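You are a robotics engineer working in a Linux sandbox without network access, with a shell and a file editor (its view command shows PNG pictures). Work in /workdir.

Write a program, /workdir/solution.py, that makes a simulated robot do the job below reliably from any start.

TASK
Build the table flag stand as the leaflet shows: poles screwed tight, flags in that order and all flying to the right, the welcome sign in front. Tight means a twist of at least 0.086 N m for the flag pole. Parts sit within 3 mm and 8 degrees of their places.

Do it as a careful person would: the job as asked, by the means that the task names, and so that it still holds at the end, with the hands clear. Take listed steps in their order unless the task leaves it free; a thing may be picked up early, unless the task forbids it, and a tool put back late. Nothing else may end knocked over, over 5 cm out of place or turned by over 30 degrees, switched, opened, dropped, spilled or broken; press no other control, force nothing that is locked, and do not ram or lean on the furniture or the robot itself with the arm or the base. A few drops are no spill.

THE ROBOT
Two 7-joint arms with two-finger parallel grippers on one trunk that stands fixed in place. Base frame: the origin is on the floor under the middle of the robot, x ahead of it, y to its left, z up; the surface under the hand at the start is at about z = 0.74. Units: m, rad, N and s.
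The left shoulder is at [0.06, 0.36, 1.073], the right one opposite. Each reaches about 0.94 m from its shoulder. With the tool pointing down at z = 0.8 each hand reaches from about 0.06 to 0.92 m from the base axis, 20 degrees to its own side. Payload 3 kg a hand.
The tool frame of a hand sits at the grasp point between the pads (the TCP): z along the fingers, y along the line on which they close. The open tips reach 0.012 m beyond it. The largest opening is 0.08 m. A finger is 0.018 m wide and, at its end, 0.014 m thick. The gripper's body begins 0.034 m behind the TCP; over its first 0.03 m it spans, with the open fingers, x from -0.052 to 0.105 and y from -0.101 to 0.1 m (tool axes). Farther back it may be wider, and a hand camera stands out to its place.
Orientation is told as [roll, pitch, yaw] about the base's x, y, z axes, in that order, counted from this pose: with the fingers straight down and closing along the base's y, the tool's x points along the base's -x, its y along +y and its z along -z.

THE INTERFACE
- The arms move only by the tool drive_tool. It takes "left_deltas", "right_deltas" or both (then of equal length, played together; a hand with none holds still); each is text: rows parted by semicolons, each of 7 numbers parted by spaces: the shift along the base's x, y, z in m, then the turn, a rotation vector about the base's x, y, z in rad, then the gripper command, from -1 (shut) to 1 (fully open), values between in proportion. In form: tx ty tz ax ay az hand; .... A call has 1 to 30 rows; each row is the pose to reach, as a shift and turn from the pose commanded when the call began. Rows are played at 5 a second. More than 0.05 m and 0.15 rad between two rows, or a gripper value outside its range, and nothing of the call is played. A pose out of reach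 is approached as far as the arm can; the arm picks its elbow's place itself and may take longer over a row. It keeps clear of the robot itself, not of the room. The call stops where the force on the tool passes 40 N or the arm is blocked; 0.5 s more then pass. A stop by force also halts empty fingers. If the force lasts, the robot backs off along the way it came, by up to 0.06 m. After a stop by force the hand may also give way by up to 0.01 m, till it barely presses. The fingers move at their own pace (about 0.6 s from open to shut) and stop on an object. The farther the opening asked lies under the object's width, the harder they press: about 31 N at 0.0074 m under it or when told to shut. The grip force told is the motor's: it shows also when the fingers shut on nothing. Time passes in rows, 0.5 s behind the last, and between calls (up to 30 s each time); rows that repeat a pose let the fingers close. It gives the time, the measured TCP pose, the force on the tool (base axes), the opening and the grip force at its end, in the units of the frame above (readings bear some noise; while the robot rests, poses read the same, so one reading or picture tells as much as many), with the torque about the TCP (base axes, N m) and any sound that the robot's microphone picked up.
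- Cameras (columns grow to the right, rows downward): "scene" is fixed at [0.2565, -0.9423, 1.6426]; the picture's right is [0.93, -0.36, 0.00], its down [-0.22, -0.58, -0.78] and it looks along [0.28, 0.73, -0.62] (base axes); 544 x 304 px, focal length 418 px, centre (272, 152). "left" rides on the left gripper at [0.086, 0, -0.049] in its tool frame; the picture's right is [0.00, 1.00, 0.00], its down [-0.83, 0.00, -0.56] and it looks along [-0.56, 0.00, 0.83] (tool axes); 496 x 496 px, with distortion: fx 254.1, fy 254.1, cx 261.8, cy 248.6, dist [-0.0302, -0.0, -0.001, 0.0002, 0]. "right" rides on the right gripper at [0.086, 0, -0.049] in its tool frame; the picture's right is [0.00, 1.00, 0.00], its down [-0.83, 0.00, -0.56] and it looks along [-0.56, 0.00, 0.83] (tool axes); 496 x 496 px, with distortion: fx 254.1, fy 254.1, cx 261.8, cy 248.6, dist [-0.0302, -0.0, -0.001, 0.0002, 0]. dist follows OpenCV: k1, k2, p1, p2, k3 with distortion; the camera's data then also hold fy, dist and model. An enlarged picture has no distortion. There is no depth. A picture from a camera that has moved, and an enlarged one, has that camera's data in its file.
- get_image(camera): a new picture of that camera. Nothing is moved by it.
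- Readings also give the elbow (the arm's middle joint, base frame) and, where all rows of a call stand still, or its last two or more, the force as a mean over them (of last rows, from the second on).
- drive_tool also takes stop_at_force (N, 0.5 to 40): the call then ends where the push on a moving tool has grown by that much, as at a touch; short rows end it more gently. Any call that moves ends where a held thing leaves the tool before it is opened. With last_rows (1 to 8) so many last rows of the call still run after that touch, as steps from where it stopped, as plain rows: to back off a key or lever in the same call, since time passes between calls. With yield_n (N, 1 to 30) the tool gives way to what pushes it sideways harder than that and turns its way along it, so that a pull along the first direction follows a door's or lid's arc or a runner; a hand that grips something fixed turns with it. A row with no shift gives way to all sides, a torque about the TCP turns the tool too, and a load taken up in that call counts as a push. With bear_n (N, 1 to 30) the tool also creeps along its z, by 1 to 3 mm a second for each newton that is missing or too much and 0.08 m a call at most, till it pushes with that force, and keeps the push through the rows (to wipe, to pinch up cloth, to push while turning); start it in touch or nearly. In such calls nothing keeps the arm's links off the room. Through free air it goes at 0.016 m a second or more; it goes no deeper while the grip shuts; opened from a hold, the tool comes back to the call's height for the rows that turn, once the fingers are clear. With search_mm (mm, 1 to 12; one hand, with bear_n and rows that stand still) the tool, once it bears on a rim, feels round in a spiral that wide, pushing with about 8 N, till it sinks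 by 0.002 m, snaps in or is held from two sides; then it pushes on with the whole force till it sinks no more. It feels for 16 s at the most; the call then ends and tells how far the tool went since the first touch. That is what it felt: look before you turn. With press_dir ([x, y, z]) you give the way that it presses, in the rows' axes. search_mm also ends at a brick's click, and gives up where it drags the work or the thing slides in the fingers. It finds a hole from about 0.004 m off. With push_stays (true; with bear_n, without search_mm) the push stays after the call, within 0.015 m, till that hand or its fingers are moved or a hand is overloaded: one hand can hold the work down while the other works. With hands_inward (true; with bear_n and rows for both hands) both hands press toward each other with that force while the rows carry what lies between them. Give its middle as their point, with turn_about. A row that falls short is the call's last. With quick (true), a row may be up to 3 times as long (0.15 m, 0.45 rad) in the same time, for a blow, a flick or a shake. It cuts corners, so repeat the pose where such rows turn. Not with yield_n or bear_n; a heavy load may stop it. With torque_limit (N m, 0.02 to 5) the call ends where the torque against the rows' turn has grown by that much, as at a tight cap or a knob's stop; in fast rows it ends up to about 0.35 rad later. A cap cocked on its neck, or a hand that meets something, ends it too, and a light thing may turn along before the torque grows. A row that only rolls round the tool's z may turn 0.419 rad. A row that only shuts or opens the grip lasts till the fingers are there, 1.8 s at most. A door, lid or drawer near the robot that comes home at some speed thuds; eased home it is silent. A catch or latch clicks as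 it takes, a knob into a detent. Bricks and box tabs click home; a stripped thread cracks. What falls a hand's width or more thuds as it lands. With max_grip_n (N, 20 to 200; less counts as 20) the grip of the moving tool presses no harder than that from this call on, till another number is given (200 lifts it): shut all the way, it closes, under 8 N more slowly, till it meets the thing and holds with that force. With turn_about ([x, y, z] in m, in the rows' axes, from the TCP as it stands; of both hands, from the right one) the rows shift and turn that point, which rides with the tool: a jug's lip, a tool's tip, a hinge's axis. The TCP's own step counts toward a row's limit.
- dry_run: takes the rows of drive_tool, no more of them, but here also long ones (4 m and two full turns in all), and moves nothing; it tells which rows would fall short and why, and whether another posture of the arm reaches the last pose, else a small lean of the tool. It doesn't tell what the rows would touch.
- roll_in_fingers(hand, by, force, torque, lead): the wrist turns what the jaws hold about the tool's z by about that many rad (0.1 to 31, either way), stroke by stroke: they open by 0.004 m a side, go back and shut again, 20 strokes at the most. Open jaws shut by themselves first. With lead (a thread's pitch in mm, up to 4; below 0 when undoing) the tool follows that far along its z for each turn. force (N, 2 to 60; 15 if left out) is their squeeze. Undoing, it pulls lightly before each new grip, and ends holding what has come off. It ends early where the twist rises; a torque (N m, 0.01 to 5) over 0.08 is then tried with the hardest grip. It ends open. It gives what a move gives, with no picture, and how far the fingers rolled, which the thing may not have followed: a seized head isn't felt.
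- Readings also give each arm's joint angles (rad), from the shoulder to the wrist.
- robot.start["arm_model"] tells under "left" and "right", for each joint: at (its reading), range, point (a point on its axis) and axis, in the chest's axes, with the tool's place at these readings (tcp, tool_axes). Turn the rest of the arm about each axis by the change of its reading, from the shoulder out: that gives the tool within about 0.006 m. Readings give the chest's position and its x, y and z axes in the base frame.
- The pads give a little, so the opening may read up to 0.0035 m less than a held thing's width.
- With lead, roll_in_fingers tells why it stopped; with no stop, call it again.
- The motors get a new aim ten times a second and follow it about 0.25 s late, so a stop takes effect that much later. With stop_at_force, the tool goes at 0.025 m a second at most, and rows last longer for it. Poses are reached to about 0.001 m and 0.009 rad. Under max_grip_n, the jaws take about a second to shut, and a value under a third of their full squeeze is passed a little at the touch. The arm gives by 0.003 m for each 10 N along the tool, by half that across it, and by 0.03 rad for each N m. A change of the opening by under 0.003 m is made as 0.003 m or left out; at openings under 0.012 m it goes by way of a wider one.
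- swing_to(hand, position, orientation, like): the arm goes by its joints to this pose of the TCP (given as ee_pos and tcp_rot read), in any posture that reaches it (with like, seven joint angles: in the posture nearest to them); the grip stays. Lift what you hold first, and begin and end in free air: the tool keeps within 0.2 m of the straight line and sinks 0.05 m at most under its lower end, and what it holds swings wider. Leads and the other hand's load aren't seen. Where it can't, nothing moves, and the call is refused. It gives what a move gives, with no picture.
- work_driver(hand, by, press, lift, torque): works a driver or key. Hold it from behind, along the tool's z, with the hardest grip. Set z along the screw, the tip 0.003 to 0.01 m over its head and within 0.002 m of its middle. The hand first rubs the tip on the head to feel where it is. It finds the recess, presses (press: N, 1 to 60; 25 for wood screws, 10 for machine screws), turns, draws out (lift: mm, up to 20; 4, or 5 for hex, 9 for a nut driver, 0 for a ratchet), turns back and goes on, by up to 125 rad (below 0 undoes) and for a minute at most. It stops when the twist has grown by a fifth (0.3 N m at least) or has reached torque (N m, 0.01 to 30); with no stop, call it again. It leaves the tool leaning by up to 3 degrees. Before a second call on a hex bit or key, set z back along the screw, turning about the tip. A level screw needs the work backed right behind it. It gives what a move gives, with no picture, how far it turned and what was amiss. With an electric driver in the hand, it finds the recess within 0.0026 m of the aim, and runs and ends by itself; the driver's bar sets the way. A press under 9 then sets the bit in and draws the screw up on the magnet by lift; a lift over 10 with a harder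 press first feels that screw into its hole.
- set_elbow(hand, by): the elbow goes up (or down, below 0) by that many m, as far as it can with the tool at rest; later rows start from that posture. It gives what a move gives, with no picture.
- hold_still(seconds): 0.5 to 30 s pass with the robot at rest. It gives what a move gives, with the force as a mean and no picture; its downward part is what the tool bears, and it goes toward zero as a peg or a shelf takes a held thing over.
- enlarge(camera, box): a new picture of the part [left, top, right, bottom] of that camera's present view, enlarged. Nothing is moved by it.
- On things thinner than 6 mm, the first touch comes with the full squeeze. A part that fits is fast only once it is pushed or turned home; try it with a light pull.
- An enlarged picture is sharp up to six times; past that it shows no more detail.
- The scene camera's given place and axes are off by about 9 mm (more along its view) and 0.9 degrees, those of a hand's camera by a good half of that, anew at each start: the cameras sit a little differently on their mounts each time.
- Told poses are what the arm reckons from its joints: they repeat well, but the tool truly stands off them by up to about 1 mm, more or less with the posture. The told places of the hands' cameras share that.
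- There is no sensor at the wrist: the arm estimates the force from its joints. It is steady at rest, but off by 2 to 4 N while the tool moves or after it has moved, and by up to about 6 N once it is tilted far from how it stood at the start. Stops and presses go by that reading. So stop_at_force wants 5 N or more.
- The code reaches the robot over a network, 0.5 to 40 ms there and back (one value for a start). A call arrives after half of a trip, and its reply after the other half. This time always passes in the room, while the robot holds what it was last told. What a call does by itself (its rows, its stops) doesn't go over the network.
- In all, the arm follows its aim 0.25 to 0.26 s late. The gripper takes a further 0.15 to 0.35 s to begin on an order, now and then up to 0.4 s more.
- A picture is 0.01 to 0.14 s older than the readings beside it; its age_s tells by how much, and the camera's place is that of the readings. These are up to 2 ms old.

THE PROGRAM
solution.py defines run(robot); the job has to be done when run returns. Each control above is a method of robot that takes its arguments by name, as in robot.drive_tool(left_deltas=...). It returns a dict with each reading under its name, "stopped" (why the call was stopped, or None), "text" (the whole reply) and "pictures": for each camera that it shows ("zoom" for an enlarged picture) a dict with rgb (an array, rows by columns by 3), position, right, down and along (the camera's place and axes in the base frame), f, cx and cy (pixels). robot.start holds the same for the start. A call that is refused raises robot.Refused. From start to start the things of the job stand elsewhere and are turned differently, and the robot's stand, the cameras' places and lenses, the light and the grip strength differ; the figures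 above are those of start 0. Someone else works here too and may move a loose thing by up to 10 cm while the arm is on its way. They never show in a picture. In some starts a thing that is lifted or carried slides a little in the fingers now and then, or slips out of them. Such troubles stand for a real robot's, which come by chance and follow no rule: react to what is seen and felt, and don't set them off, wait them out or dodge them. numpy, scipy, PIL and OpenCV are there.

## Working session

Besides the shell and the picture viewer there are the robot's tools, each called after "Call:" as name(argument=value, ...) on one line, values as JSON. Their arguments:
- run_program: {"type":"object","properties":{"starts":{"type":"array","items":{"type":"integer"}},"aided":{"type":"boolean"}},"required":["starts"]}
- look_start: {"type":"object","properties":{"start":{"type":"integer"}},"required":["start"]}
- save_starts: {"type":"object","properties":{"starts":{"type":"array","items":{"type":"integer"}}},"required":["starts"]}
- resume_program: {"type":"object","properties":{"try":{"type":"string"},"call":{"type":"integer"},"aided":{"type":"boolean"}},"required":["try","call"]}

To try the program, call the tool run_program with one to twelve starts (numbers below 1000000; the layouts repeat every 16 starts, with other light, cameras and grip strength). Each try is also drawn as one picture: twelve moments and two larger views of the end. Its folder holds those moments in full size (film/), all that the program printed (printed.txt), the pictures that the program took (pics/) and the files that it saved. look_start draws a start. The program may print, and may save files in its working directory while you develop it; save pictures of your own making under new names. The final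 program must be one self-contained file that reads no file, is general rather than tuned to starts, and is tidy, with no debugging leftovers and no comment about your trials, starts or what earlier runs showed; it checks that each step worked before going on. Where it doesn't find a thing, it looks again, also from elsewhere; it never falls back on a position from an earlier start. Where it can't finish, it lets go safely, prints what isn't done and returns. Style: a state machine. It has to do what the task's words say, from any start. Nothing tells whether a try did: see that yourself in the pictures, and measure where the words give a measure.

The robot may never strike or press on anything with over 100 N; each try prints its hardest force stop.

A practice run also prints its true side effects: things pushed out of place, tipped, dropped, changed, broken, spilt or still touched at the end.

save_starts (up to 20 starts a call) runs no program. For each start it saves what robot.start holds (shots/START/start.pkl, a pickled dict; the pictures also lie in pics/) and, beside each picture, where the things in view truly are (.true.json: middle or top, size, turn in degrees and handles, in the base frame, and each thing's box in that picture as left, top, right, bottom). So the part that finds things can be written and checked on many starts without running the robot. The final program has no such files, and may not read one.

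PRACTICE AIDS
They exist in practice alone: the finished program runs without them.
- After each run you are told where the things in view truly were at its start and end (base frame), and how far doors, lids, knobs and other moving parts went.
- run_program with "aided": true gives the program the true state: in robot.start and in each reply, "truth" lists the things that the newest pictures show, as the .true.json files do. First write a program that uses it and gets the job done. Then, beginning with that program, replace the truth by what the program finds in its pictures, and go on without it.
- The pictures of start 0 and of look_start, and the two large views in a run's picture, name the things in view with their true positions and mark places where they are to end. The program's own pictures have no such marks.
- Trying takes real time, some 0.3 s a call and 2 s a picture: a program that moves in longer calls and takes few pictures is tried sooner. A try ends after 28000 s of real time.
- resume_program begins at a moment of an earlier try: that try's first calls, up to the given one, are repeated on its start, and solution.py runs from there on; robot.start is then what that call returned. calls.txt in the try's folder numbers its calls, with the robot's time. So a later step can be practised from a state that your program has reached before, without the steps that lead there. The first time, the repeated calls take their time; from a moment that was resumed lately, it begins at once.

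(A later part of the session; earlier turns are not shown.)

View /workdir/v/a.png

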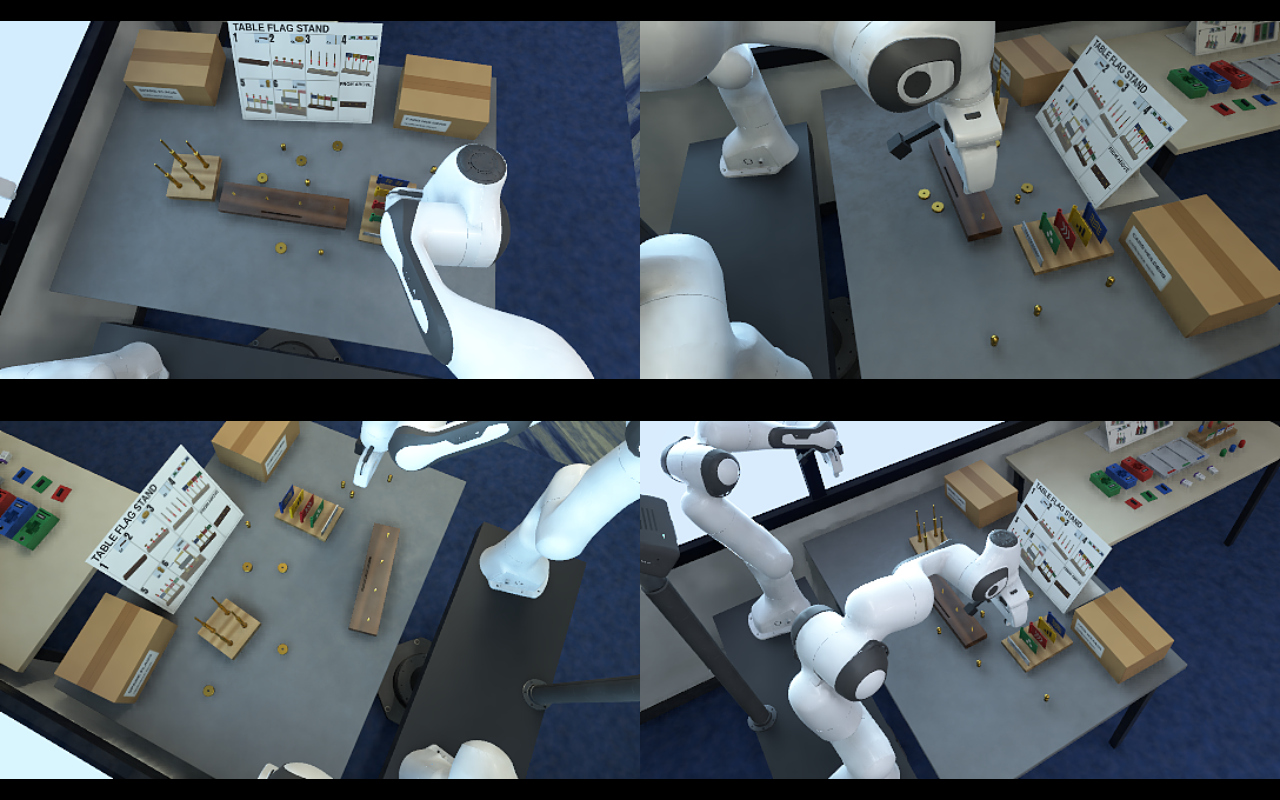

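```bash
cd /workdir && wc -l src/*.py *.py | tail -50 && cat src/a_head.py src/b_shapes.py
```

```text
    99 src/a_head.py
    57 src/b_shapes.py
   237 src/c_vision.py
   180 src/d_survey.py
   182 src/e_arm.py
    68 src/f_room.py
    95 src/g_scene.py
   259 src/h_plan.py
   355 src/j_work.py
   171 src/k_job.py
     7 build.py
    43 dev.py
     6 ed.py
    27 lib0.py
     4 mk.py
    10 mont.py
     1 o_c.py
    66 o_log.py
    43 o_meas.py
    30 o_r.py
    16 o_x.py
  1803 solution.py
     2 sub.py
     8 t1.py
    24 t10.py
    14 t11.py
    16 t12.py
    22 t13.py
    16 t14.py
    18 t15.py
    16 t16.py
    25 t17.py
    15 t18.py
    29 t19.py
    28 t2.py
     7 t20.py
    13 t21.py
     8 t22.py
    16 t3.py
    23 t4.py
     8 t5.py
    27 t6.py
    19 t7.py
    15 t8.py
    30 t9.py
    15 tr.py
    54 vis0.py
  4227 total
"""Builds the table flag stand that the leaflet shows.

The program is a state machine (see Job at the end).  Everything is found with the
two hand cameras: a survey gives rough places, and every grasp and every fit is
measured again from close by, by laying a model's outline onto the pictures.
Lengths are in metres unless a name or a comment says mm.
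"""
import collections
import enum
import itertools
import math

import cv2
import numpy as np
from scipy.optimize import least_squares
from scipy.spatial import ConvexHull, KDTree
from scipy.spatial.transform import Rotation

MM = 0.001
UP = np.array([0.0, 0.0, 1.0])
HANDS = ("left", "right")


# ------------------------------------------------------------------ geometry

def turn(vector):
    """The rotation matrix of a rotation vector."""
    return cv2.Rodrigues(np.asarray(vector, float))[0]


def turn_of(matrix):
    """The rotation vector of a rotation matrix."""
    return Rotation.from_matrix(matrix).as_rotvec()


def yawed(yaw):
    return turn([0.0, 0.0, yaw])


def tool_frame(yaw=0.0, pitch=0.0, roll=0.0):
    """The tool's axes as columns; with no pitch and roll the fingers point down."""
    return Rotation.from_euler("xyz", [roll, pitch, yaw]).as_matrix() @ np.diag([-1.0, 1.0, -1.0])


def wrap(angle):
    return (angle + math.pi) % (2 * math.pi) - math.pi


def unit(vector):
    return vector / np.linalg.norm(vector)


def flat_distance(a, b):
    return float(np.hypot(a[0] - b[0], a[1] - b[1]))


def at_height(point, z):
    return np.array([point[0], point[1], z], float)


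class Pose:
    """A place and a set of axes."""

    def __init__(self, p, R=None):
        self.p = np.array(p, float)
        self.R = np.eye(3) if R is None else np.array(R, float)

    def __call__(self, points):
        return np.asarray(points, float) @ self.R.T + self.p

    def __matmul__(self, other):
        return Pose(self(other.p), self.R @ other.R)

    def inverse(self):
        return Pose(-self.R.T @ self.p, self.R.T)

    def shifted(self, shift):
        return Pose(self.p + shift, self.R)

    def raised(self, height):
        return self.shifted(height * UP)

    def nudged(self, x):
        """Shifted by x[:3] and turned by x[3:], both along its own axes."""
        return self @ Pose(x[:3], turn(x[3:]))

    @property
    def yaw(self):
        return math.atan2(-self.R[0, 1], self.R[1, 1])

    @property
    def lean(self):
        return math.acos(min(1.0, abs(self.R[2, 2])))



def spun(pose, angle):
    """A pose turned about its own z."""
    return Pose(pose.p, pose.R @ yawed(angle))

# ------------------------------------------------------------------ the parts
# A shape is a list of convex pieces, each given by its corners.

def lathe(*rings, sides=36):
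    """A round piece from (radius, height) pairs in mm."""
    a = np.linspace(0, 2 * math.pi, sides, endpoint=False)
    return MM * np.concatenate([np.c_[r * np.cos(a), r * np.sin(a), np.full(sides, z)] for r, z in rings])


def brick(x, y, z):
    """A box from its limits in mm."""
    return MM * np.array(list(itertools.product(x, y, z)), float)


TABLE = 0.74
ROSETTE_HEIGHT = 9 * MM
ROSETTE = [lathe((17, 0), (17, 7.5), (15.5, 9))]
BALL_HEIGHT = 22.8 * MM
FINIAL = [lathe((6.6, 0), (6.6, 14), (4.6, 16)),
          lathe(*[(8 * math.cos(a), 22.8 + 8 * math.sin(a)) for a in np.linspace(-1.5, 1.5, 17)])]
POLE_LENGTH = 185 * MM
SHOULDER_HEIGHT = 115 * MM
POLE = [lathe((8, 0), (8, 28), (6, 32)), lathe((5.9, 32), (5.9, 115)), lathe((2.8, 115), (2.8, 182.6), (1.7, 185))]
FLAG_HEIGHT = 56 * MM
FLAG = [lathe((5.65, 0), (5.65, 56)), brick((5, 85), (-0.7, 0.7), (0, 56))]
SIGN_HEIGHT = 36 * MM
SIGN = [brick((-60, 60), (-1.5, 1.5), (0, 36))]
SIGN_IN_SLOT = [brick((-60, 60), (-1.5, 1.5), (10, 36))]
SIGN_EDGE = [brick((-60, 60), (-1.5, 1.5), (36,))]

# The base's frame lies on its top face: x to the right and y to the back, seen from the front.
BASE = [brick((-190, 190), (-45, 45), (-30, 0))]
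BASE_TOP = TABLE + 30 * MM
STUD_HEIGHT = 19.2 * MM
STUD = [lathe((3, 0), (3, 17.4), (2, 19.2))]
STUD_PLACES = MM * np.array([[x, 8.0, 0.0] for x in (-150, -50, 50, 150)])
SLOT_PLACE = MM * np.array([0.0, -31.0, 0.0])
SLOT_DEPTH = 10 * MM
SLOT = [brick((-61, 61), (-2.1, 2.1), (0,))]

BLOCK = [brick((-70, 70), (-70, 70), (-6, 24))]
BLOCK_TOP = TABLE + 30 * MM
BLOCK_FLOOR = TABLE + 6 * MM
BLOCK_HOLES = MM * np.array([[x, y, 0.0] for x in (-35, 35) for y in (-35, 35)])

# The rack's frame lies at the foot of its first flag, with x along the flags and y to the back.
RACK = [brick((-25, 115), (-68, 143), (-16, -2))]
RACK_TOP = TABLE + 16 * MM
PEG_PITCH = 40 * MM
SIGN_IN_RACK = MM * np.array([45.0, -45.0, -10.0])

# As the leaflet shows them, from left to right.
FLAG_ORDER = ("blue", "yellow", "red", "green")

# Tints as (log red/green, log green/blue), counted from the grey of the table.
FLAG_TINTS = {"green": (-0.75, 0.48), "red": (1.08, 0.08), "yellow": (0.26, 1.42), "blue": (-0.33, -0.56)}
```

```bash
cd /workdir && cat src/c_vision.py src/d_survey.py
```

```text
# ------------------------------------------------------------------ pictures

CAMERA_TILT = math.atan2(0.562, 0.827)
MOUNT = Pose([0.086, 0.0, -0.049], np.array([[0, 1, 0],
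                                             [-math.cos(CAMERA_TILT), 0, -math.sin(CAMERA_TILT)],
                                             [-math.sin(CAMERA_TILT), 0, math.cos(CAMERA_TILT)]]).T)


class Camera:
    """What has been learned about one hand's camera."""

    def __init__(self):
        self.mend = np.zeros(6)     # from its told pose to its true one
        self.lift = 0.0             # added to the arm's heights, so that the table is at TABLE
        self.grey = np.zeros(3)     # the tints that it gives to the table


class View:
    """One undistorted picture of a hand camera."""

    def __init__(self, picture, camera, opening=0.08):
        self.rgb = picture["rgb"]
        self.camera = camera
        self.opening = opening
        self.f = picture["f"]
        self.centre = np.array([picture["cx"], picture["cy"]]) - 0.5
        axes = np.array([picture["right"], picture["down"], picture["along"]]).T
        self.told = Pose(picture["position"], Rotation.from_matrix(axes).as_matrix())
        self.size = self.rgb.shape[1], self.rgb.shape[0]

    @property
    def eye(self):
        return self.told.nudged(self.camera.mend).raised(self.camera.lift)

    @property
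    def tool(self):
        return (self.told @ MOUNT.inverse()).raised(self.camera.lift)

    def project(self, points, eye=None):
        eye = eye or self.eye
        q = (np.asarray(points) - eye.p) @ eye.R
        return self.f * q[..., :2] / np.maximum(q[..., 2:], 0.005) + self.centre

    def ray(self, pixel):
        return self.eye.R @ np.r_[(np.asarray(pixel) - self.centre) / self.f, 1.0]

    def on_level(self, pixel, z):
        """Where the ray through a pixel meets the level z."""
        ray, origin = self.ray(pixel), self.eye.p
        return origin + ray * (z - origin[2]) / ray[2]

    def scale(self, point):
        """Pixels per metre at a point."""
        eye = self.eye
        return self.f / max(0.02, (point - eye.p) @ eye.R[:, 2])

    def tints(self, blur=1.0):
        """Maps of log red/green, log green/blue and log brightness, counted from the table's."""
        logs = np.log(cv2.GaussianBlur(self.rgb.astype(np.float32), (0, 0), blur) + 8)
        grey = self.camera.grey.astype(np.float32)
        return logs[..., 0] - logs[..., 1] - grey[0], logs[..., 1] - logs[..., 2] - grey[1], logs[..., 1] - grey[2]

    def cover(self, pieces):
        """The mask of the pixels that convex pieces (in the base frame) cover."""
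        mask = np.zeros(self.rgb.shape[:2], np.uint8)
        for piece in pieces:
            hull = cv2.convexHull(np.clip(self.project(piece), -2e4, 2e4).astype(np.float32))
            cv2.fillConvexPoly(mask, np.round(16 * hull).astype(np.int32), 1, shift=4)
        return mask

    def hand_pieces(self):
        """The fingers and the gripper's body, a little too large, in the base frame."""
        half = self.opening / 2 / MM
        pieces = [brick((-32, 32), (-105, 105), (-45, -33))]
        for side in (-1, 1):
            pieces.append(brick((-10.5, 10.5), side * (half + np.array([-1.5, 16])), (-13, 13.5)))
            pieces.append(np.r_[brick((-11, 11), side * (half + np.array([5, 18])), (-5,)),
                                brick((-13, 13), side * (half + np.array([3, 30])), (-36, -24))])
        tool = self.tool
        return [tool(piece) for piece in pieces]


def ramp(value, low, high):
    return np.clip((value - low) / (high - low), 0, 1)


def brass(a, b, light):
    return np.minimum(b, 1.0)


def steel(a, b, light):
    return light - 1.5 * np.clip(b, -0.1, 0.4)


def likeness(tint):
    """A feature that is highest where the picture has this tint."""
    return lambda a, b, light: -np.minimum(np.hypot(a - tint[0], b - tint[1]), 0.8)


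def outline(view, pieces, hidden, step=3.0):
    """Points along the visible outline of convex pieces: where they are in space, and their normals in the picture."""
    blocked = view.cover(pieces) | hidden
    points, normals = [], []
    for piece in pieces:
        pixels = view.project(piece)
        corners = cv2.convexHull(pixels.astype(np.float32), returnPoints=False)[:, 0]
        following = np.roll(corners, -1)
        edge = pixels[following] - pixels[corners]
        length = np.linalg.norm(edge, axis=1) + 1e-9
        way = np.r_[0, np.cumsum(length)]
        along = np.arange(step / 2, way[-1], max(step, way[-1] / 1500))
        k = np.searchsorted(way, along) - 1
        share = ((along - way[k]) / length[k])[:, None]
        point = piece[corners[k]] * (1 - share) + piece[following[k]] * share
        normal = np.c_[edge[k, 1], -edge[k, 0]] / length[k, None]
        outside = np.round(view.project(point) + 2 * normal).astype(int)
        seen = np.all((outside > 4) & (outside < np.array(view.size) - 5), axis=1)
        seen[seen] = blocked[outside[seen, 1], outside[seen, 0]] == 0
        points.append(point[seen])
        normals.append(normal[seen])
    return np.concatenate(points), np.concatenate(normals)


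def best_overlay(feature, pixels, normals, reach, stretch):
    """An outline's pixels, shifted by up to reach and stretched by up to that share, where they lie best on edges."""
    smooth = cv2.GaussianBlur(cv2.pyrDown(feature), (0, 0), 0.7)
    slope = np.dstack([cv2.Sobel(smooth, -1, 1, 0), cv2.Sobel(smooth, -1, 0, 1)]) / 16
    slope /= np.linalg.norm(slope, axis=2, keepdims=True) + 0.02
    rarity = 1 / (((normals @ normals[::4].T) ** 4).mean(1) + 0.05)    # so that the ends of a slim shape count, too
    inward = -normals * rarity[:, None] / rarity.sum()
    reach = max(1, round(reach / 2))
    border = reach + 60
    slope = cv2.copyMakeBorder(slope, *[border] * 4, cv2.BORDER_CONSTANT)
    offsets = np.arange(-reach, reach + 1) / reach
    dislike = 0.03 * (offsets[:, None] ** 2 + offsets ** 2)
    spokes = pixels - pixels.mean(0)
    count = min(6, int(stretch * np.abs(spokes).max() / 3))
    tries = []
    for share in np.linspace(-1, 1, 2 * count + 1) * bool(count):
        stretched = pixels + share * min(stretch, 0.2) * spokes
        spots = np.round(stretched / 2).astype(int) + border
        low, high = spots.min(0), spots.max(0) + 1
        template = np.zeros((high[1] - low[1], high[0] - low[0], 2), np.float32)
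        np.add.at(template, (spots[:, 1] - low[1], spots[:, 0] - low[0]), inward)
        window = slope[low[1] - reach:high[1] + reach, low[0] - reach:high[0] + reach]
        _, score, _, corner = cv2.minMaxLoc(cv2.matchTemplate(window, template, cv2.TM_CCORR) - dislike)
        tries.append((score - 0.02 * share ** 2, stretched + 2 * (np.array(corner) - reach)))
    return max(tries, key=lambda scored: scored[0])[1]


def nearest_edges(feature, pixels, normals, reach):
    """How far along each normal the feature falls off most steeply, and by how much."""
    steps = np.arange(-reach - 1.5, reach + 1.6, 0.5)
    spots = (pixels[:, None] + normals[:, None] * steps[:, None]).astype(np.float32)
    profile = cv2.remap(feature, spots[..., 0], spots[..., 1], cv2.INTER_CUBIC, borderMode=cv2.BORDER_REPLICATE)
    fall = profile[:, :-4] - profile[:, 4:]
    k = fall[:, 1:-1].argmax(1) + 1
    before, peak, after = (fall[np.arange(len(k)), k + j] for j in (-1, 0, 1))
    return steps[k + 2] + 0.5 * np.clip(0.5 * (before - after) / np.minimum(before - 2 * peak + after, -1e-6), -1, 1), peak


def fit(views, shape, guess, feature, spread, reach, behind=(), pivot=(0, 0, 0)):
    """Lays a shape's outline onto pictures.

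    spread tells how far (mm, mrad) the pose may differ from the guess, along and about the guess's own
    axes through the pivot; reach is how far off the guess may look; behind lists pieces that hide the shape.
    Returns the pose and, of the worst picture, the share of the outline that has an edge under it.
    """
    spread = np.maximum(np.array(spread, float), 1e-3)
    maps = [feature(*view.tints()).astype(np.float32) for view in views]
    eyes = [view.eye for view in views]
    masks = [cv2.dilate(view.cover(view.hand_pieces() + list(behind)), np.ones((7, 7), np.uint8)) for view in views]
    anchor = guess @ Pose(pivot)

    def posed(x):
        return anchor.nudged(x[:6] * spread * MM) @ Pose(pivot).inverse()

    def misfit(x, matches):
        pose = posed(x)
        gaps = [weight * (((view.project(pose(own), eye) - spots) * normals).sum(1) + x[6])
                for view, eye, (own, normals, spots, weight) in zip(views, eyes, matches)]
        return np.concatenate(gaps)

    x, quality = np.zeros(7), 0.0
    for window in (None, 7, 4, 3, 3):
        pose, matches, shares = posed(x), [], []
        for view, picture, mask in zip(views, maps, masks):
            points, normals = outline(view, [pose(piece) for piece in shape], mask)
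            if len(points) < 12:
                return guess, 0.0
            pixels, scale = view.project(points), view.scale(points.mean(0))
            if window is None:
                depth = min(reach, MM * np.linalg.norm(spread[:3] * (view.eye.R[:, 2] @ guess.R)))
                spots = best_overlay(picture, pixels, normals, reach * scale, depth * scale / view.f)
                weight = np.ones(len(pixels))
            else:
                grain = max(1.0, 0.18 * MM * scale)
                offset, strength = nearest_edges(picture, pixels, normals, round(window * grain))
                spots = pixels + normals * offset[:, None]
                miss = (offset - x[6]) / grain
                weight = ramp(strength, 0.02, 0.10) / np.sqrt(1 + (miss / (0.35 * window)) ** 2)
                shares.append(np.mean((strength > 0.04) & (np.abs(miss) < 1.6)))
            matches.append((pose.inverse()(points), normals, spots, weight * min(1.0, 6 / math.sqrt(len(points)))))
        x = least_squares(lambda y: np.r_[misfit(y, matches), y], x, max_nfev=8).x
        quality = min(shares, default=0.0)
    return posed(x), float(quality)


def calibrate(camera, groups, shape, place):
    """Finds a camera's true place on the hand from pictures of one standing part.

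    The pictures of a group share the arm's posture, and so its small error.
    Returns what is left unexplained, in metres; the camera is changed only if that is little.
    """
    middle = np.concatenate(shape).mean(0)
    sights = []
    for number, views in enumerate(groups):
        for view in views:
            pose, quality = fit([view], shape, Pose(place), brass, (30, 30, 10, 0, 0, 0), 25 * MM)
            if quality < 0.6:
                return math.inf
            sights.append((number, view, view.project(pose(middle)), view.scale(place) * MM))

    def misses(x):
        errors = MM * x[9:].reshape(-1, 3)
        return np.concatenate([(view.project(place + middle + MM * x[6:9] + errors[number],
                                             view.told.nudged(MM * x[:6])) - pixel) / scale
                               for number, view, pixel, scale in sights])

    weights = np.r_[[1 / 8] * 3, [1 / 12] * 3, 1 / 30, 1 / 30, 1 / 5, [1 / 0.2] * (3 * len(groups))]
    x = least_squares(lambda y: np.r_[misses(y) / 0.07, y * weights], np.zeros(len(weights))).x
    left_over = MM * np.abs(misses(x)).max()
    if left_over < 0.6 * MM:
        camera.mend, camera.lift = MM * x[:6], -MM * x[8]
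    return left_over


# ------------------------------------------------------------------ the survey

class Survey:
    """Pictures of the whole table, fused into maps seen from above, one level at a time."""

    CELL = 2.5 * MM
    CORNER = np.array([0.22, -0.70])
    SIZE = (360, 620)

    def __init__(self, views):
        self.views = views
        self.tints = [view.tints(0.7) for view in views]
        self.clear = [1 - cv2.dilate(view.cover(view.hand_pieces()), np.ones((31, 31), np.uint8)) for view in views]
        self.x, self.y = (self.CORNER[k] + self.CELL * index for k, index in enumerate(np.indices(self.SIZE)))

    def hide(self, pieces):
        """Leaves out what these pieces cover, so that tall things cast no ghosts."""
        for view, clear in zip(self.views, self.clear):
            clear[cv2.dilate(view.cover(pieces), np.ones((9, 9), np.uint8)) > 0] = 0

    def level(self, z, *memberships):
        """For each membership function, its mean over the pictures that show each cell at height z."""
        cells = np.dstack([self.x, self.y, np.full(self.SIZE, z)])
        sums = np.zeros((len(memberships) + 1,) + self.SIZE, np.float32)
        for view, tints, clear in zip(self.views, self.tints, self.clear):
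            u, v = np.moveaxis(np.clip(view.project(cells), -9, 999).astype(np.float32), 2, 0)
            nearness = (0.3 ** 2 / ((cells - view.eye.p) ** 2).sum(2)) ** 2
            weight = cv2.remap(clear, u, v, cv2.INTER_NEAREST) * nearness
            sums[-1] += weight
            for k, membership in enumerate(memberships):
                sums[k] += weight * cv2.remap(membership(*tints).astype(np.float32), u, v, cv2.INTER_LINEAR)
        return sums[:-1] / (sums[-1] + 1e-4)

    def mean_over(self, level, inside, radius, yaw=0.0):
        """A map's mean round each cell, over the offsets (x, y in a frame turned by yaw) that inside accepts."""
        n = round(radius / self.CELL)
        dx, dy = (np.indices((2 * n + 1, 2 * n + 1)) - n) * self.CELL
        kernel = inside(dx * math.cos(yaw) + dy * math.sin(yaw), dy * math.cos(yaw) - dx * math.sin(yaw))
        return cv2.filter2D(level, -1, (kernel / kernel.sum()).astype(np.float32), borderType=cv2.BORDER_CONSTANT)

    def over_ring(self, level, inner, outer):
        return self.mean_over(level, lambda x, y: (np.hypot(x, y) >= inner) & (np.hypot(x, y) <= outer), outer)

    def peak(self, score):
        cell = np.unravel_index(score.argmax(), score.shape)
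        return np.array([self.x[cell], self.y[cell], TABLE]), float(score[cell])

    def best_pose(self, score_map, yaws):
        """The pose and the score of the highest peak of score_map(yaw)."""
        yaw = max(yaws, key=lambda angle: score_map(angle).max())
        yaw = max(yaw + np.radians(np.arange(-3, 3.1, 1)), key=lambda angle: score_map(angle).max())
        place, value = self.peak(score_map(yaw))
        return Pose(place, yawed(yaw)), value

    def slab(self, inner, outer, half_x, half_y, yaw):
        """How well a rectangle round each cell holds the map inner and is framed by the map outer."""
        def grown(by):
            return lambda x, y: (np.abs(x) < half_x + by) & (np.abs(y) < half_y + by)

        radius = math.hypot(half_x, half_y) + 0.03
        frame = self.mean_over(outer, lambda x, y: grown(0.018)(x, y) & ~grown(0.002)(x, y), radius, yaw)
        return self.mean_over(inner, grown(0), radius, yaw) * (0.2 + frame)

    def loose_parts(self):
        """The rosettes and the standing finials on the bare table, as lists of places."""
        found = []
        taken = np.zeros(self.SIZE, bool)
        for z, core, ring in ((TABLE + 7 * MM, 13 * MM, (23 * MM, 30 * MM)), (TABLE + 21 * MM, 5 * MM, (15 * MM, 22 * MM))):
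            metal, bare = self.level(z, is_brass, is_table)
            score = self.over_ring(metal, 0, core) * ramp(self.over_ring(bare, *ring), 0.3, 0.75)
            places = []
            while len(places) < 6:
                place, value = self.peak(np.where(taken, 0, score))
                if value < (0.62 if core > 0.01 else 0.4):
                    break
                places.append(place)
                taken |= np.hypot(self.x - place[0], self.y - place[1]) < core + 14 * MM
            found.append(places)
        return found

    def base(self):
        wood, bare, light = self.level(BASE_TOP, is_dark_wood, is_table, lambda a, b, light: light)
        pose, value = self.best_pose(lambda yaw: self.slab(wood, bare, 0.19, 0.045, yaw), np.radians(np.arange(0, 180, 6)))
        if value < 0.5:
            return None
        pose = Pose(at_height(pose.p, BASE_TOP), pose.R)

        def slot_depth(candidate):
            across = SLOT_PLACE[1] + MM * np.arange(-12, 11, 2.0)
            points = candidate(np.array([[(x, y, 0) for x in np.linspace(-0.05, 0.05, 21)] for y in across]))
            cells = ((points[..., :2] - self.CORNER) / self.CELL).astype(np.float32)
            profile = cv2.remap(light, cells[..., 1], cells[..., 0], cv2.INTER_LINEAR).mean(1)
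            return np.max(np.minimum(profile[:-6], profile[6:]) - profile[3:-3])

        return max(pose, Pose(pose.p, pose.R @ yawed(math.pi)), key=slot_depth)

    def block(self):
        """The block that holds the poles, and the places of the poles that stand in it."""
        wood, bare = self.level(BLOCK_TOP, is_light_wood, is_table)
        metal = np.minimum(*(self.level(BLOCK_TOP + height, is_brass)[0] for height in (0.015, 0.04)))

        def score(yaw):
            feet = self.mean_over(metal, lambda x, y: np.hypot(np.abs(x) - 0.035, np.abs(y) - 0.035) < 0.006, 0.06, yaw)
            return self.slab(wood, bare, 0.07, 0.07, yaw) * (1 + 2 * feet)

        pose, value = self.best_pose(score, np.radians(np.arange(-45, 45, 6)))
        if value < 0.8:
            return None, []
        pose = Pose(at_height(pose.p, BLOCK_FLOOR), pose.R)
        return pose, [place for place in pose(BLOCK_HOLES)
                      if metal[np.hypot(self.x - place[0], self.y - place[1]) < 0.008].max() > 0.6]

    def flags(self):
        """The flags in the rack, by colour: the foot of the sleeve, with x toward the free end."""
        members = [lambda a, b, light, tint=tint: ramp(np.hypot(a - tint[0], b - tint[1]), 0.5, 0.3)
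                   for tint in FLAG_TINTS.values()]
        high = self.level(RACK_TOP + FLAG_HEIGHT - 4 * MM, *members)
        over = self.level(RACK_TOP + FLAG_HEIGHT + 14 * MM, *members)
        maps = dict(zip(FLAG_TINTS, high * (1 - 0.8 * over)))
        anchor, _ = self.peak(self.over_ring(maps["green"], 0, 0.05) * self.over_ring(maps["red"], 0, 0.1))
        near = np.hypot(self.x - anchor[0], self.y - anchor[1]) < 0.18

        def panels(yaw):
            return {colour: self.peak(near * self.mean_over(
                level, lambda x, y: (np.abs(x) < 0.045) & (np.abs(y) < 0.004), 0.046, yaw)) for colour, level in maps.items()}

        yaw = max(np.radians(np.arange(-150, -29, 3)), key=lambda angle: sum(v for _, v in panels(angle).values()))
        return {colour: Pose(at_height(place, RACK_TOP), yawed(yaw)) @ Pose([-39.5 * MM, 0, 0])
                for colour, (place, value) in panels(yaw).items() if value > 0.2}

    def clutter(self, known):
        """Points on the walls of whatever else borders on the bare table, leaving out the known pieces."""
        self.hide(known)
        other, paper = self.level(TABLE, lambda *tints: 1 - is_table(*tints), is_paper)
        other = (cv2.GaussianBlur(other, (0, 0), 1.5) > 0.55).astype(np.uint8)
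        other = cv2.morphologyEx(other, cv2.MORPH_OPEN, np.ones((5, 5), np.uint8))
        other = cv2.morphologyEx(other, cv2.MORPH_CLOSE, np.ones((7, 7), np.uint8))
        count, labels, stats, _ = cv2.connectedComponentsWithStats(other)
        large = (stats[:, cv2.CC_STAT_AREA] > 1500) & (np.arange(count) > 0)
        other = large[labels].astype(np.uint8)
        rim = other > cv2.erode(other, np.ones((3, 3), np.uint8))
        leaflet = self.over_ring(paper * other, 0, 0.025) > 0.4 * self.over_ring(np.float32(other), 0, 0.025)
        return np.array([(*(self.CORNER + self.CELL * (cell + 1.5) + (0.45 * height * leaflet[tuple(cell)], 0)), TABLE + height)
                         for cell in np.unique(np.argwhere(rim) // 4, axis=0) * 4 for height in np.arange(0.005, 0.13, 0.02)])


def is_table(a, b, light):
    return ramp(np.hypot(a, 0.7 * b), 0.16, 0.08) * ramp(light, 0.34, 0.24)


def is_paper(a, b, light):
    return ramp(np.hypot(a, 0.7 * b), 0.16, 0.08) * ramp(light, 0.24, 0.34)


def is_brass(a, b, light):
    return ramp(b, 0.3, 0.55) * ramp(np.abs(a - 0.2), 0.5, 0.35)


def is_dark_wood(a, b, light):
    return ramp(a, 0.06, 0.14) * ramp(b - a, 0.1, 0.02) * ramp(a, 0.8, 0.6)


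def is_light_wood(a, b, light):
    return ramp(a, 0.08, 0.15) * ramp(b, 0.15, 0.25) * ramp(b - a, -0.02, 0.06)


def table_tint(views):
    """The tints that a camera gives to the table: the commonest ones in the middle of the work area."""
    cells = np.array([(x, y, TABLE) for x in np.arange(0.35, 0.85, 0.01) for y in np.arange(-0.25, 0.45, 0.01)])
    samples = []
    for view in views:
        u, v = np.round(view.project(cells)).astype(int).T
        seen = (u >= 0) & (u < view.size[0]) & (v >= 0) & (v < 0.7 * view.size[1])
        samples.append(np.dstack(view.tints(2.0))[v[seen], u[seen]] + view.camera.grey)
    samples = np.concatenate(samples)
    tint = np.median(samples, 0)
    for radius in (0.15, 0.08):
        tint = np.median(samples[np.linalg.norm((samples - tint)[:, :2], axis=1) < radius], 0)
    return tint
```

```bash
cd /workdir && cat src/e_arm.py src/f_room.py src/g_scene.py
```

```text
# ------------------------------------------------------------------ the arms

UPPER_ARM, FOREARM, HAND_LENGTH = 0.327, 0.393, 0.207


class Trouble(Exception):
    """A step did not go as it should; the job looks again and has another try."""


class Arm:
    """One arm with its gripper and its camera.  Its poses are told in the frame that the camera sees."""

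    TRAVEL, NEAR, GENTLE, CREEP = 40 * MM, 15 * MM, 4 * MM, 1 * MM      # lengths of a row
    OPEN = 0.08

    def __init__(self, robot, name):
        self.robot, self.name = robot, name
        self.side = 1 if name == "left" else -1
        self.shoulder = np.array([0.06, 0.36 * self.side, 1.073])
        self.camera = Camera()
        self.skew = np.zeros(6)     # from the told pose of the tool to the one that its camera is told at
        self.asked = self.OPEN      # the opening last asked for
        self.reply = robot.start

    def reading(self, key):
        return np.array(self.reply[f"{self.name}_{key}"], float)

    @property
    def told(self):
        roll, pitch, yaw = self.reading("tcp_rot")
        return Pose(self.reading("ee_pos"), tool_frame(yaw, pitch, roll))

    @property
    def pose(self):
        told = self.told
        return Pose(told.p + self.skew[:3], turn(self.skew[3:]) @ told.R).raised(self.camera.lift)

    @property
    def opening(self):
        return float(self.reading("opening"))

    def holds(self):
        return self.asked == 0 and self.opening > 0.45 * MM

    # -------- reach

    def azimuth(self, point):
        return math.atan2(point[1] - self.shoulder[1], point[0] - self.shoulder[0])

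    def twist(self, pose):
        """A pose's tilt (a rotation vector) and how far its last joint is from the middle of its range."""
        axis = np.cross(-UP, pose.R[:, 2])
        tilt = axis / (np.linalg.norm(axis) + 1e-12) * math.acos(np.clip(-pose.R[2, 2], -1, 1))
        yaw = Pose(pose.p, turn(-tilt) @ pose.R).yaw
        return tilt, wrap(yaw - self.azimuth(pose.p) + self.side * math.pi / 4)

    def twisted(self, point, tilt, twist):
        return Pose(point, turn(tilt) @ tool_frame(twist + self.azimuth(point) - self.side * math.pi / 4))

    def wrist(self, pose, forearm=None):
        """The wrist's centre; it lies beside the tool's axis, on the side that the forearm comes from."""
        along = pose.R[:, 2]
        flange = pose.p - HAND_LENGTH * along
        back = self.shoulder - flange if forearm is None else forearm
        return flange + 0.088 * unit(back - (back @ along) * along)

    def posture(self, pose):
        """The wrist, the forearm's axis from there, and the elbow, when the elbow is as high as it can be."""
        wrist = self.wrist(pose)
        for _ in range(2):
            way, length = unit(self.shoulder - wrist), np.linalg.norm(self.shoulder - wrist)
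            out = unit(UP - way[2] * way)
            angle = math.acos(min(1.0, (FOREARM ** 2 + length ** 2 - UPPER_ARM ** 2) / (2 * FOREARM * length)))
            forearm = math.cos(angle + 0.212) * way + math.sin(angle + 0.212) * out
            wrist = self.wrist(pose, forearm)
        return wrist, forearm, wrist + FOREARM * (math.cos(angle) * way + math.sin(angle) * out)

    def slack(self, pose):
        """How much farther the arm could stretch at this pose."""
        return 0.712 - np.linalg.norm(self.wrist(pose) - self.shoulder)

    def pulled_in(self, pose):
        """The pose, moved level toward the shoulder as far as it takes to reach it with ease."""
        inward = unit(at_height(self.shoulder - pose.p, 0))
        for _ in range(60):
            if self.slack(pose) > 4 * MM:
                break
            pose = pose.shifted(5 * MM * inward)
        return pose

    # -------- moving

    def line(self, start, goal, step):
        """The poses of the rows along a straight line, turning the way that the last joint can."""
        (tilt, twist), (last_tilt, last_twist) = self.twist(start), self.twist(goal)
        first_yaw, last_yaw = twist + self.azimuth(start.p), last_twist + self.azimuth(goal.p)
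        angle = abs(last_yaw - first_yaw) + np.linalg.norm(last_tilt - tilt)
        count = max(1, math.ceil(np.linalg.norm(goal.p - start.p) / step - 1e-6), math.ceil(angle / 0.13))
        poses = []
        for share in np.arange(1, count + 1) / count:
            point = start.p + share * (goal.p - start.p)
            poses.append(self.twisted(point, tilt + share * (last_tilt - tilt),
                                      first_yaw + share * (last_yaw - first_yaw) - self.azimuth(point)))
        return poses

    def rows(self, start, poses):
        grip = 2 * self.asked / self.OPEN - 1
        return "; ".join(" ".join(f"{value:.6f}" for value in (*(pose.p - start.p), *turn_of(pose.R @ start.R.T), grip))
                         for pose in poses)

    def play(self, poses, **options):
        """Drives through the poses; returns why it was stopped, or None."""
        start = self.pose
        for first in range(0, len(poses), 22):
            batch = poses[first:first + 22]
            self.reply = self.robot.drive_tool(**{f"{self.name}_deltas": self.rows(start, batch)}, **options)
            if self.reply["stopped"] or "leant on" in self.reply["text"]:
                return self.reply["stopped"] or "it touched something"
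            start = batch[-1]
        return None

    def follow(self, poses, **options):
        """Drives through poses that should be free."""
        goal = poses[-1]
        stop = self.play(poses + [goal], **options)
        if not stop and 2.5 * MM < np.linalg.norm(self.pose.p - goal.p) < 25 * MM:
            stop = self.play(self.line(self.pose, goal, self.NEAR) + [goal], **options)
        if stop or np.linalg.norm(self.pose.p - goal.p) > 5 * MM:
            raise Trouble(f"the {self.name} arm did not arrive ({stop or 'it fell short'})")

    def move(self, goal, step=NEAR, **options):
        self.follow(self.line(self.pose, goal, step), **options)

    def settle(self, goal, within=0.4 * MM, point=(0, 0, 0)):
        """Corrects what the last move has left at a point of the tool; by halves, since small moves overshoot."""
        for _ in range(4):
            pose = self.pose
            angle = turn_of(goal.R @ pose.R.T)
            if np.linalg.norm((goal(point) - pose(point)) * (1, 1, 0.5)) < within and np.linalg.norm(angle) < 0.008:
                return
            self.move(Pose(pose.p + 0.6 * (goal.p - pose.p), turn(0.6 * angle) @ pose.R))

    def feel(self, shift, step=CREEP, force=7):
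        """Goes straight on until it touches something; returns whether it did."""
        start = self.pose
        return self.play(self.line(start, start.shifted(shift), step), stop_at_force=force) is not None

    def jaws(self, opening, **options):
        self.asked = opening
        self.play([self.pose] * 5, **options)

    def raise_elbow(self):
        """The elbow drifts as the arm works; a low one gets in the way of the trunk."""
        if self.reading("elbow")[2] < self.posture(self.pose)[2][2] - 0.025:
            self.reply = self.robot.set_elbow(hand=self.name, by=0.3)

    def can_follow(self, poses):
        """Asks the robot whether it could drive along these poses."""
        spots = poses[::-math.ceil(len(poses) / 30)][::-1]
        answer = self.robot.dry_run(**{f"{self.name}_deltas": self.rows(self.pose, spots)})
        return not answer.get(f"{self.name} hand would fall short")

    # -------- looking

    def picture(self, box):
        picture = self.robot.enlarge(camera=self.name, box=[round(edge) for edge in box])["pictures"]["zoom"]
        view = View(picture, self.camera, self.opening)
        tool, told = view.told @ MOUNT.inverse(), self.told
        self.skew = np.r_[tool.p - told.p, turn_of(tool.R @ told.R.T)]
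        return view

    def look(self, points, margin):
        """A picture of some points and what lies within the margin round them."""
        seen = (self.pose @ MOUNT).nudged(self.camera.mend).inverse()(np.atleast_2d(points))
        depth = np.maximum(seen[:, 2:], 0.02)
        pixels, rim = 254 * seen[:, :2] / depth + (262, 249), 254 * margin / depth
        low, high = (pixels - rim).min(0), (pixels + rim).max(0)
        half = np.clip((high - low).max() / 2, 42, 247)
        middle = np.clip((low + high) / 2, half, 495 - half)
        return self.picture([*(middle - half), *(middle + half)])


# ------------------------------------------------------------------ keeping clear

def skin(shape, spacing=6 * MM):
    """Points all over a shape's surface."""
    points = []
    for piece in shape:
        for corners in piece[ConvexHull(piece, qhull_options="QJ").simplices]:
            count = math.ceil(np.linalg.norm(corners - np.roll(corners, 1, 0), axis=1).max() / spacing * 1.5)
            shares = np.array([(i, j, count - i - j) for i in range(count + 1) for j in range(count + 1 - i)]) / count
            points.append(shares @ corners)
    points = np.concatenate(points)
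    points = points[np.argsort(-points[:, 2])]
    return points[np.unique(np.floor(points / spacing), axis=0, return_index=True)[1]]


BODY_BOXES = MM * np.array([[(-24, -101, -70), (24, 101, -34)], [(-31, -102, -135), (31, 102, -70)],
                            [(-52, -18, -90), (-20, 18, -41)], [(24, -9, -100), (75, 9, -55)],
                            [(70, -17, -88), (108, 17, -40)]])


def finger_boxes(opening):
    inner = opening / 2 / MM
    boxes = np.array([[(-9, inner, -12), (9, inner + 14, 12)], [(-11, inner, -34), (11, inner + 26, -12)]])
    return MM * np.concatenate([boxes, np.sort(boxes * (1, -1, 1), axis=1)])


def box_gap(pose, boxes, points):
    """The least distance from boxes in the tool's frame to the points and to the table."""
    own = pose.inverse()(points)
    gap = min(np.linalg.norm(own - np.clip(own, low, high), axis=1).min(initial=1.0) for low, high in boxes)
    return min(gap, pose.p[2] + (boxes * pose.R[2]).min(1).sum(1).min() - TABLE)


def link_gap(arm, pose, points):
    """The least distance from the wrist and the forearm to the points."""
    wrist, forearm, elbow = arm.posture(pose)
    along = pose.R[:, 2]
    flange, fork = pose.p - HAND_LENGTH * along, wrist + 0.19 * forearm
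    inward = arm.side * np.cross(unit(wrist - flange), along)
    rods = [(flange + 0.07 * along, flange - 0.04 * along, 0.048), (flange, wrist, 0.052), (fork, elbow, 0.062),
            (wrist + 0.082 * inward, fork + 0.035 * inward, 0.05), (wrist + 0.03 * inward, fork, 0.04)]
    gaps = []
    for a, b, radius in rods:
        share = np.clip((points - a) @ (b - a) / ((b - a) @ (b - a)), 0, 1)
        gaps.append(np.linalg.norm(points - a - share[:, None] * (b - a), axis=1).min(initial=1.0) - radius)
    return min(gaps)


def effort(arm, poses, opening, points):
    """How awkward it is for an arm to take these poses among the points: the worst one counts, inf if it can't."""
    worst = 0.0
    twists = [arm.twist(pose) for pose in poses]
    slacks = [arm.slack(pose) for pose in poses]
    if min(slacks) < 0 or max(slacks) > 0.45 or max(abs(twist) for _, twist in twists) > 2.5:
        return math.inf
    for pose, (tilt, twist), slack in zip(poses, twists, slacks):
        distance = np.linalg.norm(points - pose.p, axis=1)
        near = points[distance < 0.2]
        links = link_gap(arm, pose, points[points[:, 2] > TABLE + 0.05])
        body = min(box_gap(pose, BODY_BOXES, near), links / 2 - 4 * MM)     # the arm picks its posture itself
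        fingers = box_gap(pose, finger_boxes(opening), near)
        if body < 3 * MM or fingers < 0.5 * MM:
            return math.inf
        worst = max(worst, 3 * math.exp(-body / 0.012) + math.exp(-fingers / 0.005) + math.exp(-slack / 0.012)
                    + 0.04 * twist ** 2 + np.linalg.norm(tilt))
    return worst


# ------------------------------------------------------------------ what stands where

SHAPES = {"base": BASE, "block": BLOCK, "rack": RACK, "stud": STUD, "rosette": ROSETTE, "pole": POLE, "flag": FLAG,
          "finial": FINIAL, "sign": SIGN}
FIXTURES = ("base", "block", "rack")
STEPS = ("rosette", "pole", "flag", "finial", "sign")      # in the leaflet's order
ROUND = ("rosette", "pole", "finial")
SKINS = {kind: skin(shape, (10 if kind in FIXTURES else 6) * MM) for kind, shape in SHAPES.items()}

# Heights over the base's top: where a part's foot ends up, and the top of what it goes onto.
FINIAL_DEPTH = 12 * MM
SEATS = {"stud": 0.0, "rosette": 0.0, "pole": ROSETTE_HEIGHT, "flag": ROSETTE_HEIGHT + SHOULDER_HEIGHT,
         "finial": ROSETTE_HEIGHT + POLE_LENGTH - FINIAL_DEPTH}
ENTRIES = {"rosette": STUD_HEIGHT, "pole": STUD_HEIGHT, "flag": ROSETTE_HEIGHT + POLE_LENGTH,
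           "finial": ROSETTE_HEIGHT + POLE_LENGTH}
POSTS = range(len(STUD_PLACES))
SLOT_POST = len(STUD_PLACES)


class Thing:
    """Something on the table, with the pose that it was last seen in."""

    def __init__(self, kind, pose, colour=None, post=None):
        self.kind, self.pose, self.colour = kind, pose, colour
        self.post = post        # once it is mounted: the number of its stud from the left, or SLOT_POST
        self.fetched = False    # whether it has been brought nearer
        self.done = False       # whether it has been found to sit as it should

    @property
    def shape(self):
        return SHAPES[self.kind]

    @property
    def pieces(self):
        return [self.pose(piece) for piece in self.shape]

    @property
    def points(self):
        return self.pose(SKINS[self.kind])

    @property
    def feature(self):
        """What sets it off from its background."""
        return likeness(FLAG_TINTS[self.colour]) if self.colour else steel if self.kind == "sign" else brass

    @property
    def golden(self):
        return self.kind in ("stud", "rosette", "pole", "finial") or self.colour == "yellow"


class Scene:
    def __init__(self):
        self.things = []
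        self.clutter = np.zeros((0, 3))

    def find(self, kind, post=None):
        return next((thing for thing in self.things if (thing.kind, thing.post) == (kind, post)), None)

    def loose(self, *kinds):
        return [thing for thing in self.things if thing.kind in kinds and thing.post is None]

    def on_post(self, post):
        return [thing for thing in self.things if thing.post == post]

    def shift_post(self, post, shift):
        """Moves a post with all that is on it, and lays the base under the posts anew."""
        for thing in self.on_post(post):
            thing.pose = thing.pose.shifted(at_height(shift, 0))
        studs = np.array([self.find("stud", post).pose.p for post in POSTS])
        along = STUD_PLACES[:, 0] @ studs
        axes = yawed(math.atan2(along[1], along[0]))
        self.find("base").pose = Pose(studs.mean(0) - axes @ STUD_PLACES.mean(0), axes)

    def empty_posts(self, kind):
        return [post for post in ([SLOT_POST] if kind == "sign" else POSTS) if not self.find(kind, post)]

    def seat(self, kind, post):
        """The pose that a part is to end in."""
        if kind == "sign":
            return self.slot.raised(-SLOT_DEPTH)
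        return Pose(at_height(self.find("stud", post).pose.p, BASE_TOP + SEATS[kind]), self.find("base").pose.R)

    @property
    def slot(self):
        return self.find("base").pose @ Pose(SLOT_PLACE)

    def points(self, *left_out):
        return np.concatenate([self.clutter] + [thing.points for thing in self.things if thing not in left_out])

    def points_later(self, thing):
        """The points that will be there once the poles stand on the base and it is this thing's turn."""
        stand = [self.seat(kind, post)(SKINS[kind]) for kind in ("pole", "flag", "finial") for post in POSTS]
        return np.concatenate([self.points(thing, *self.loose(*STEPS[:STEPS.index(thing.kind)]))] + stand)
```

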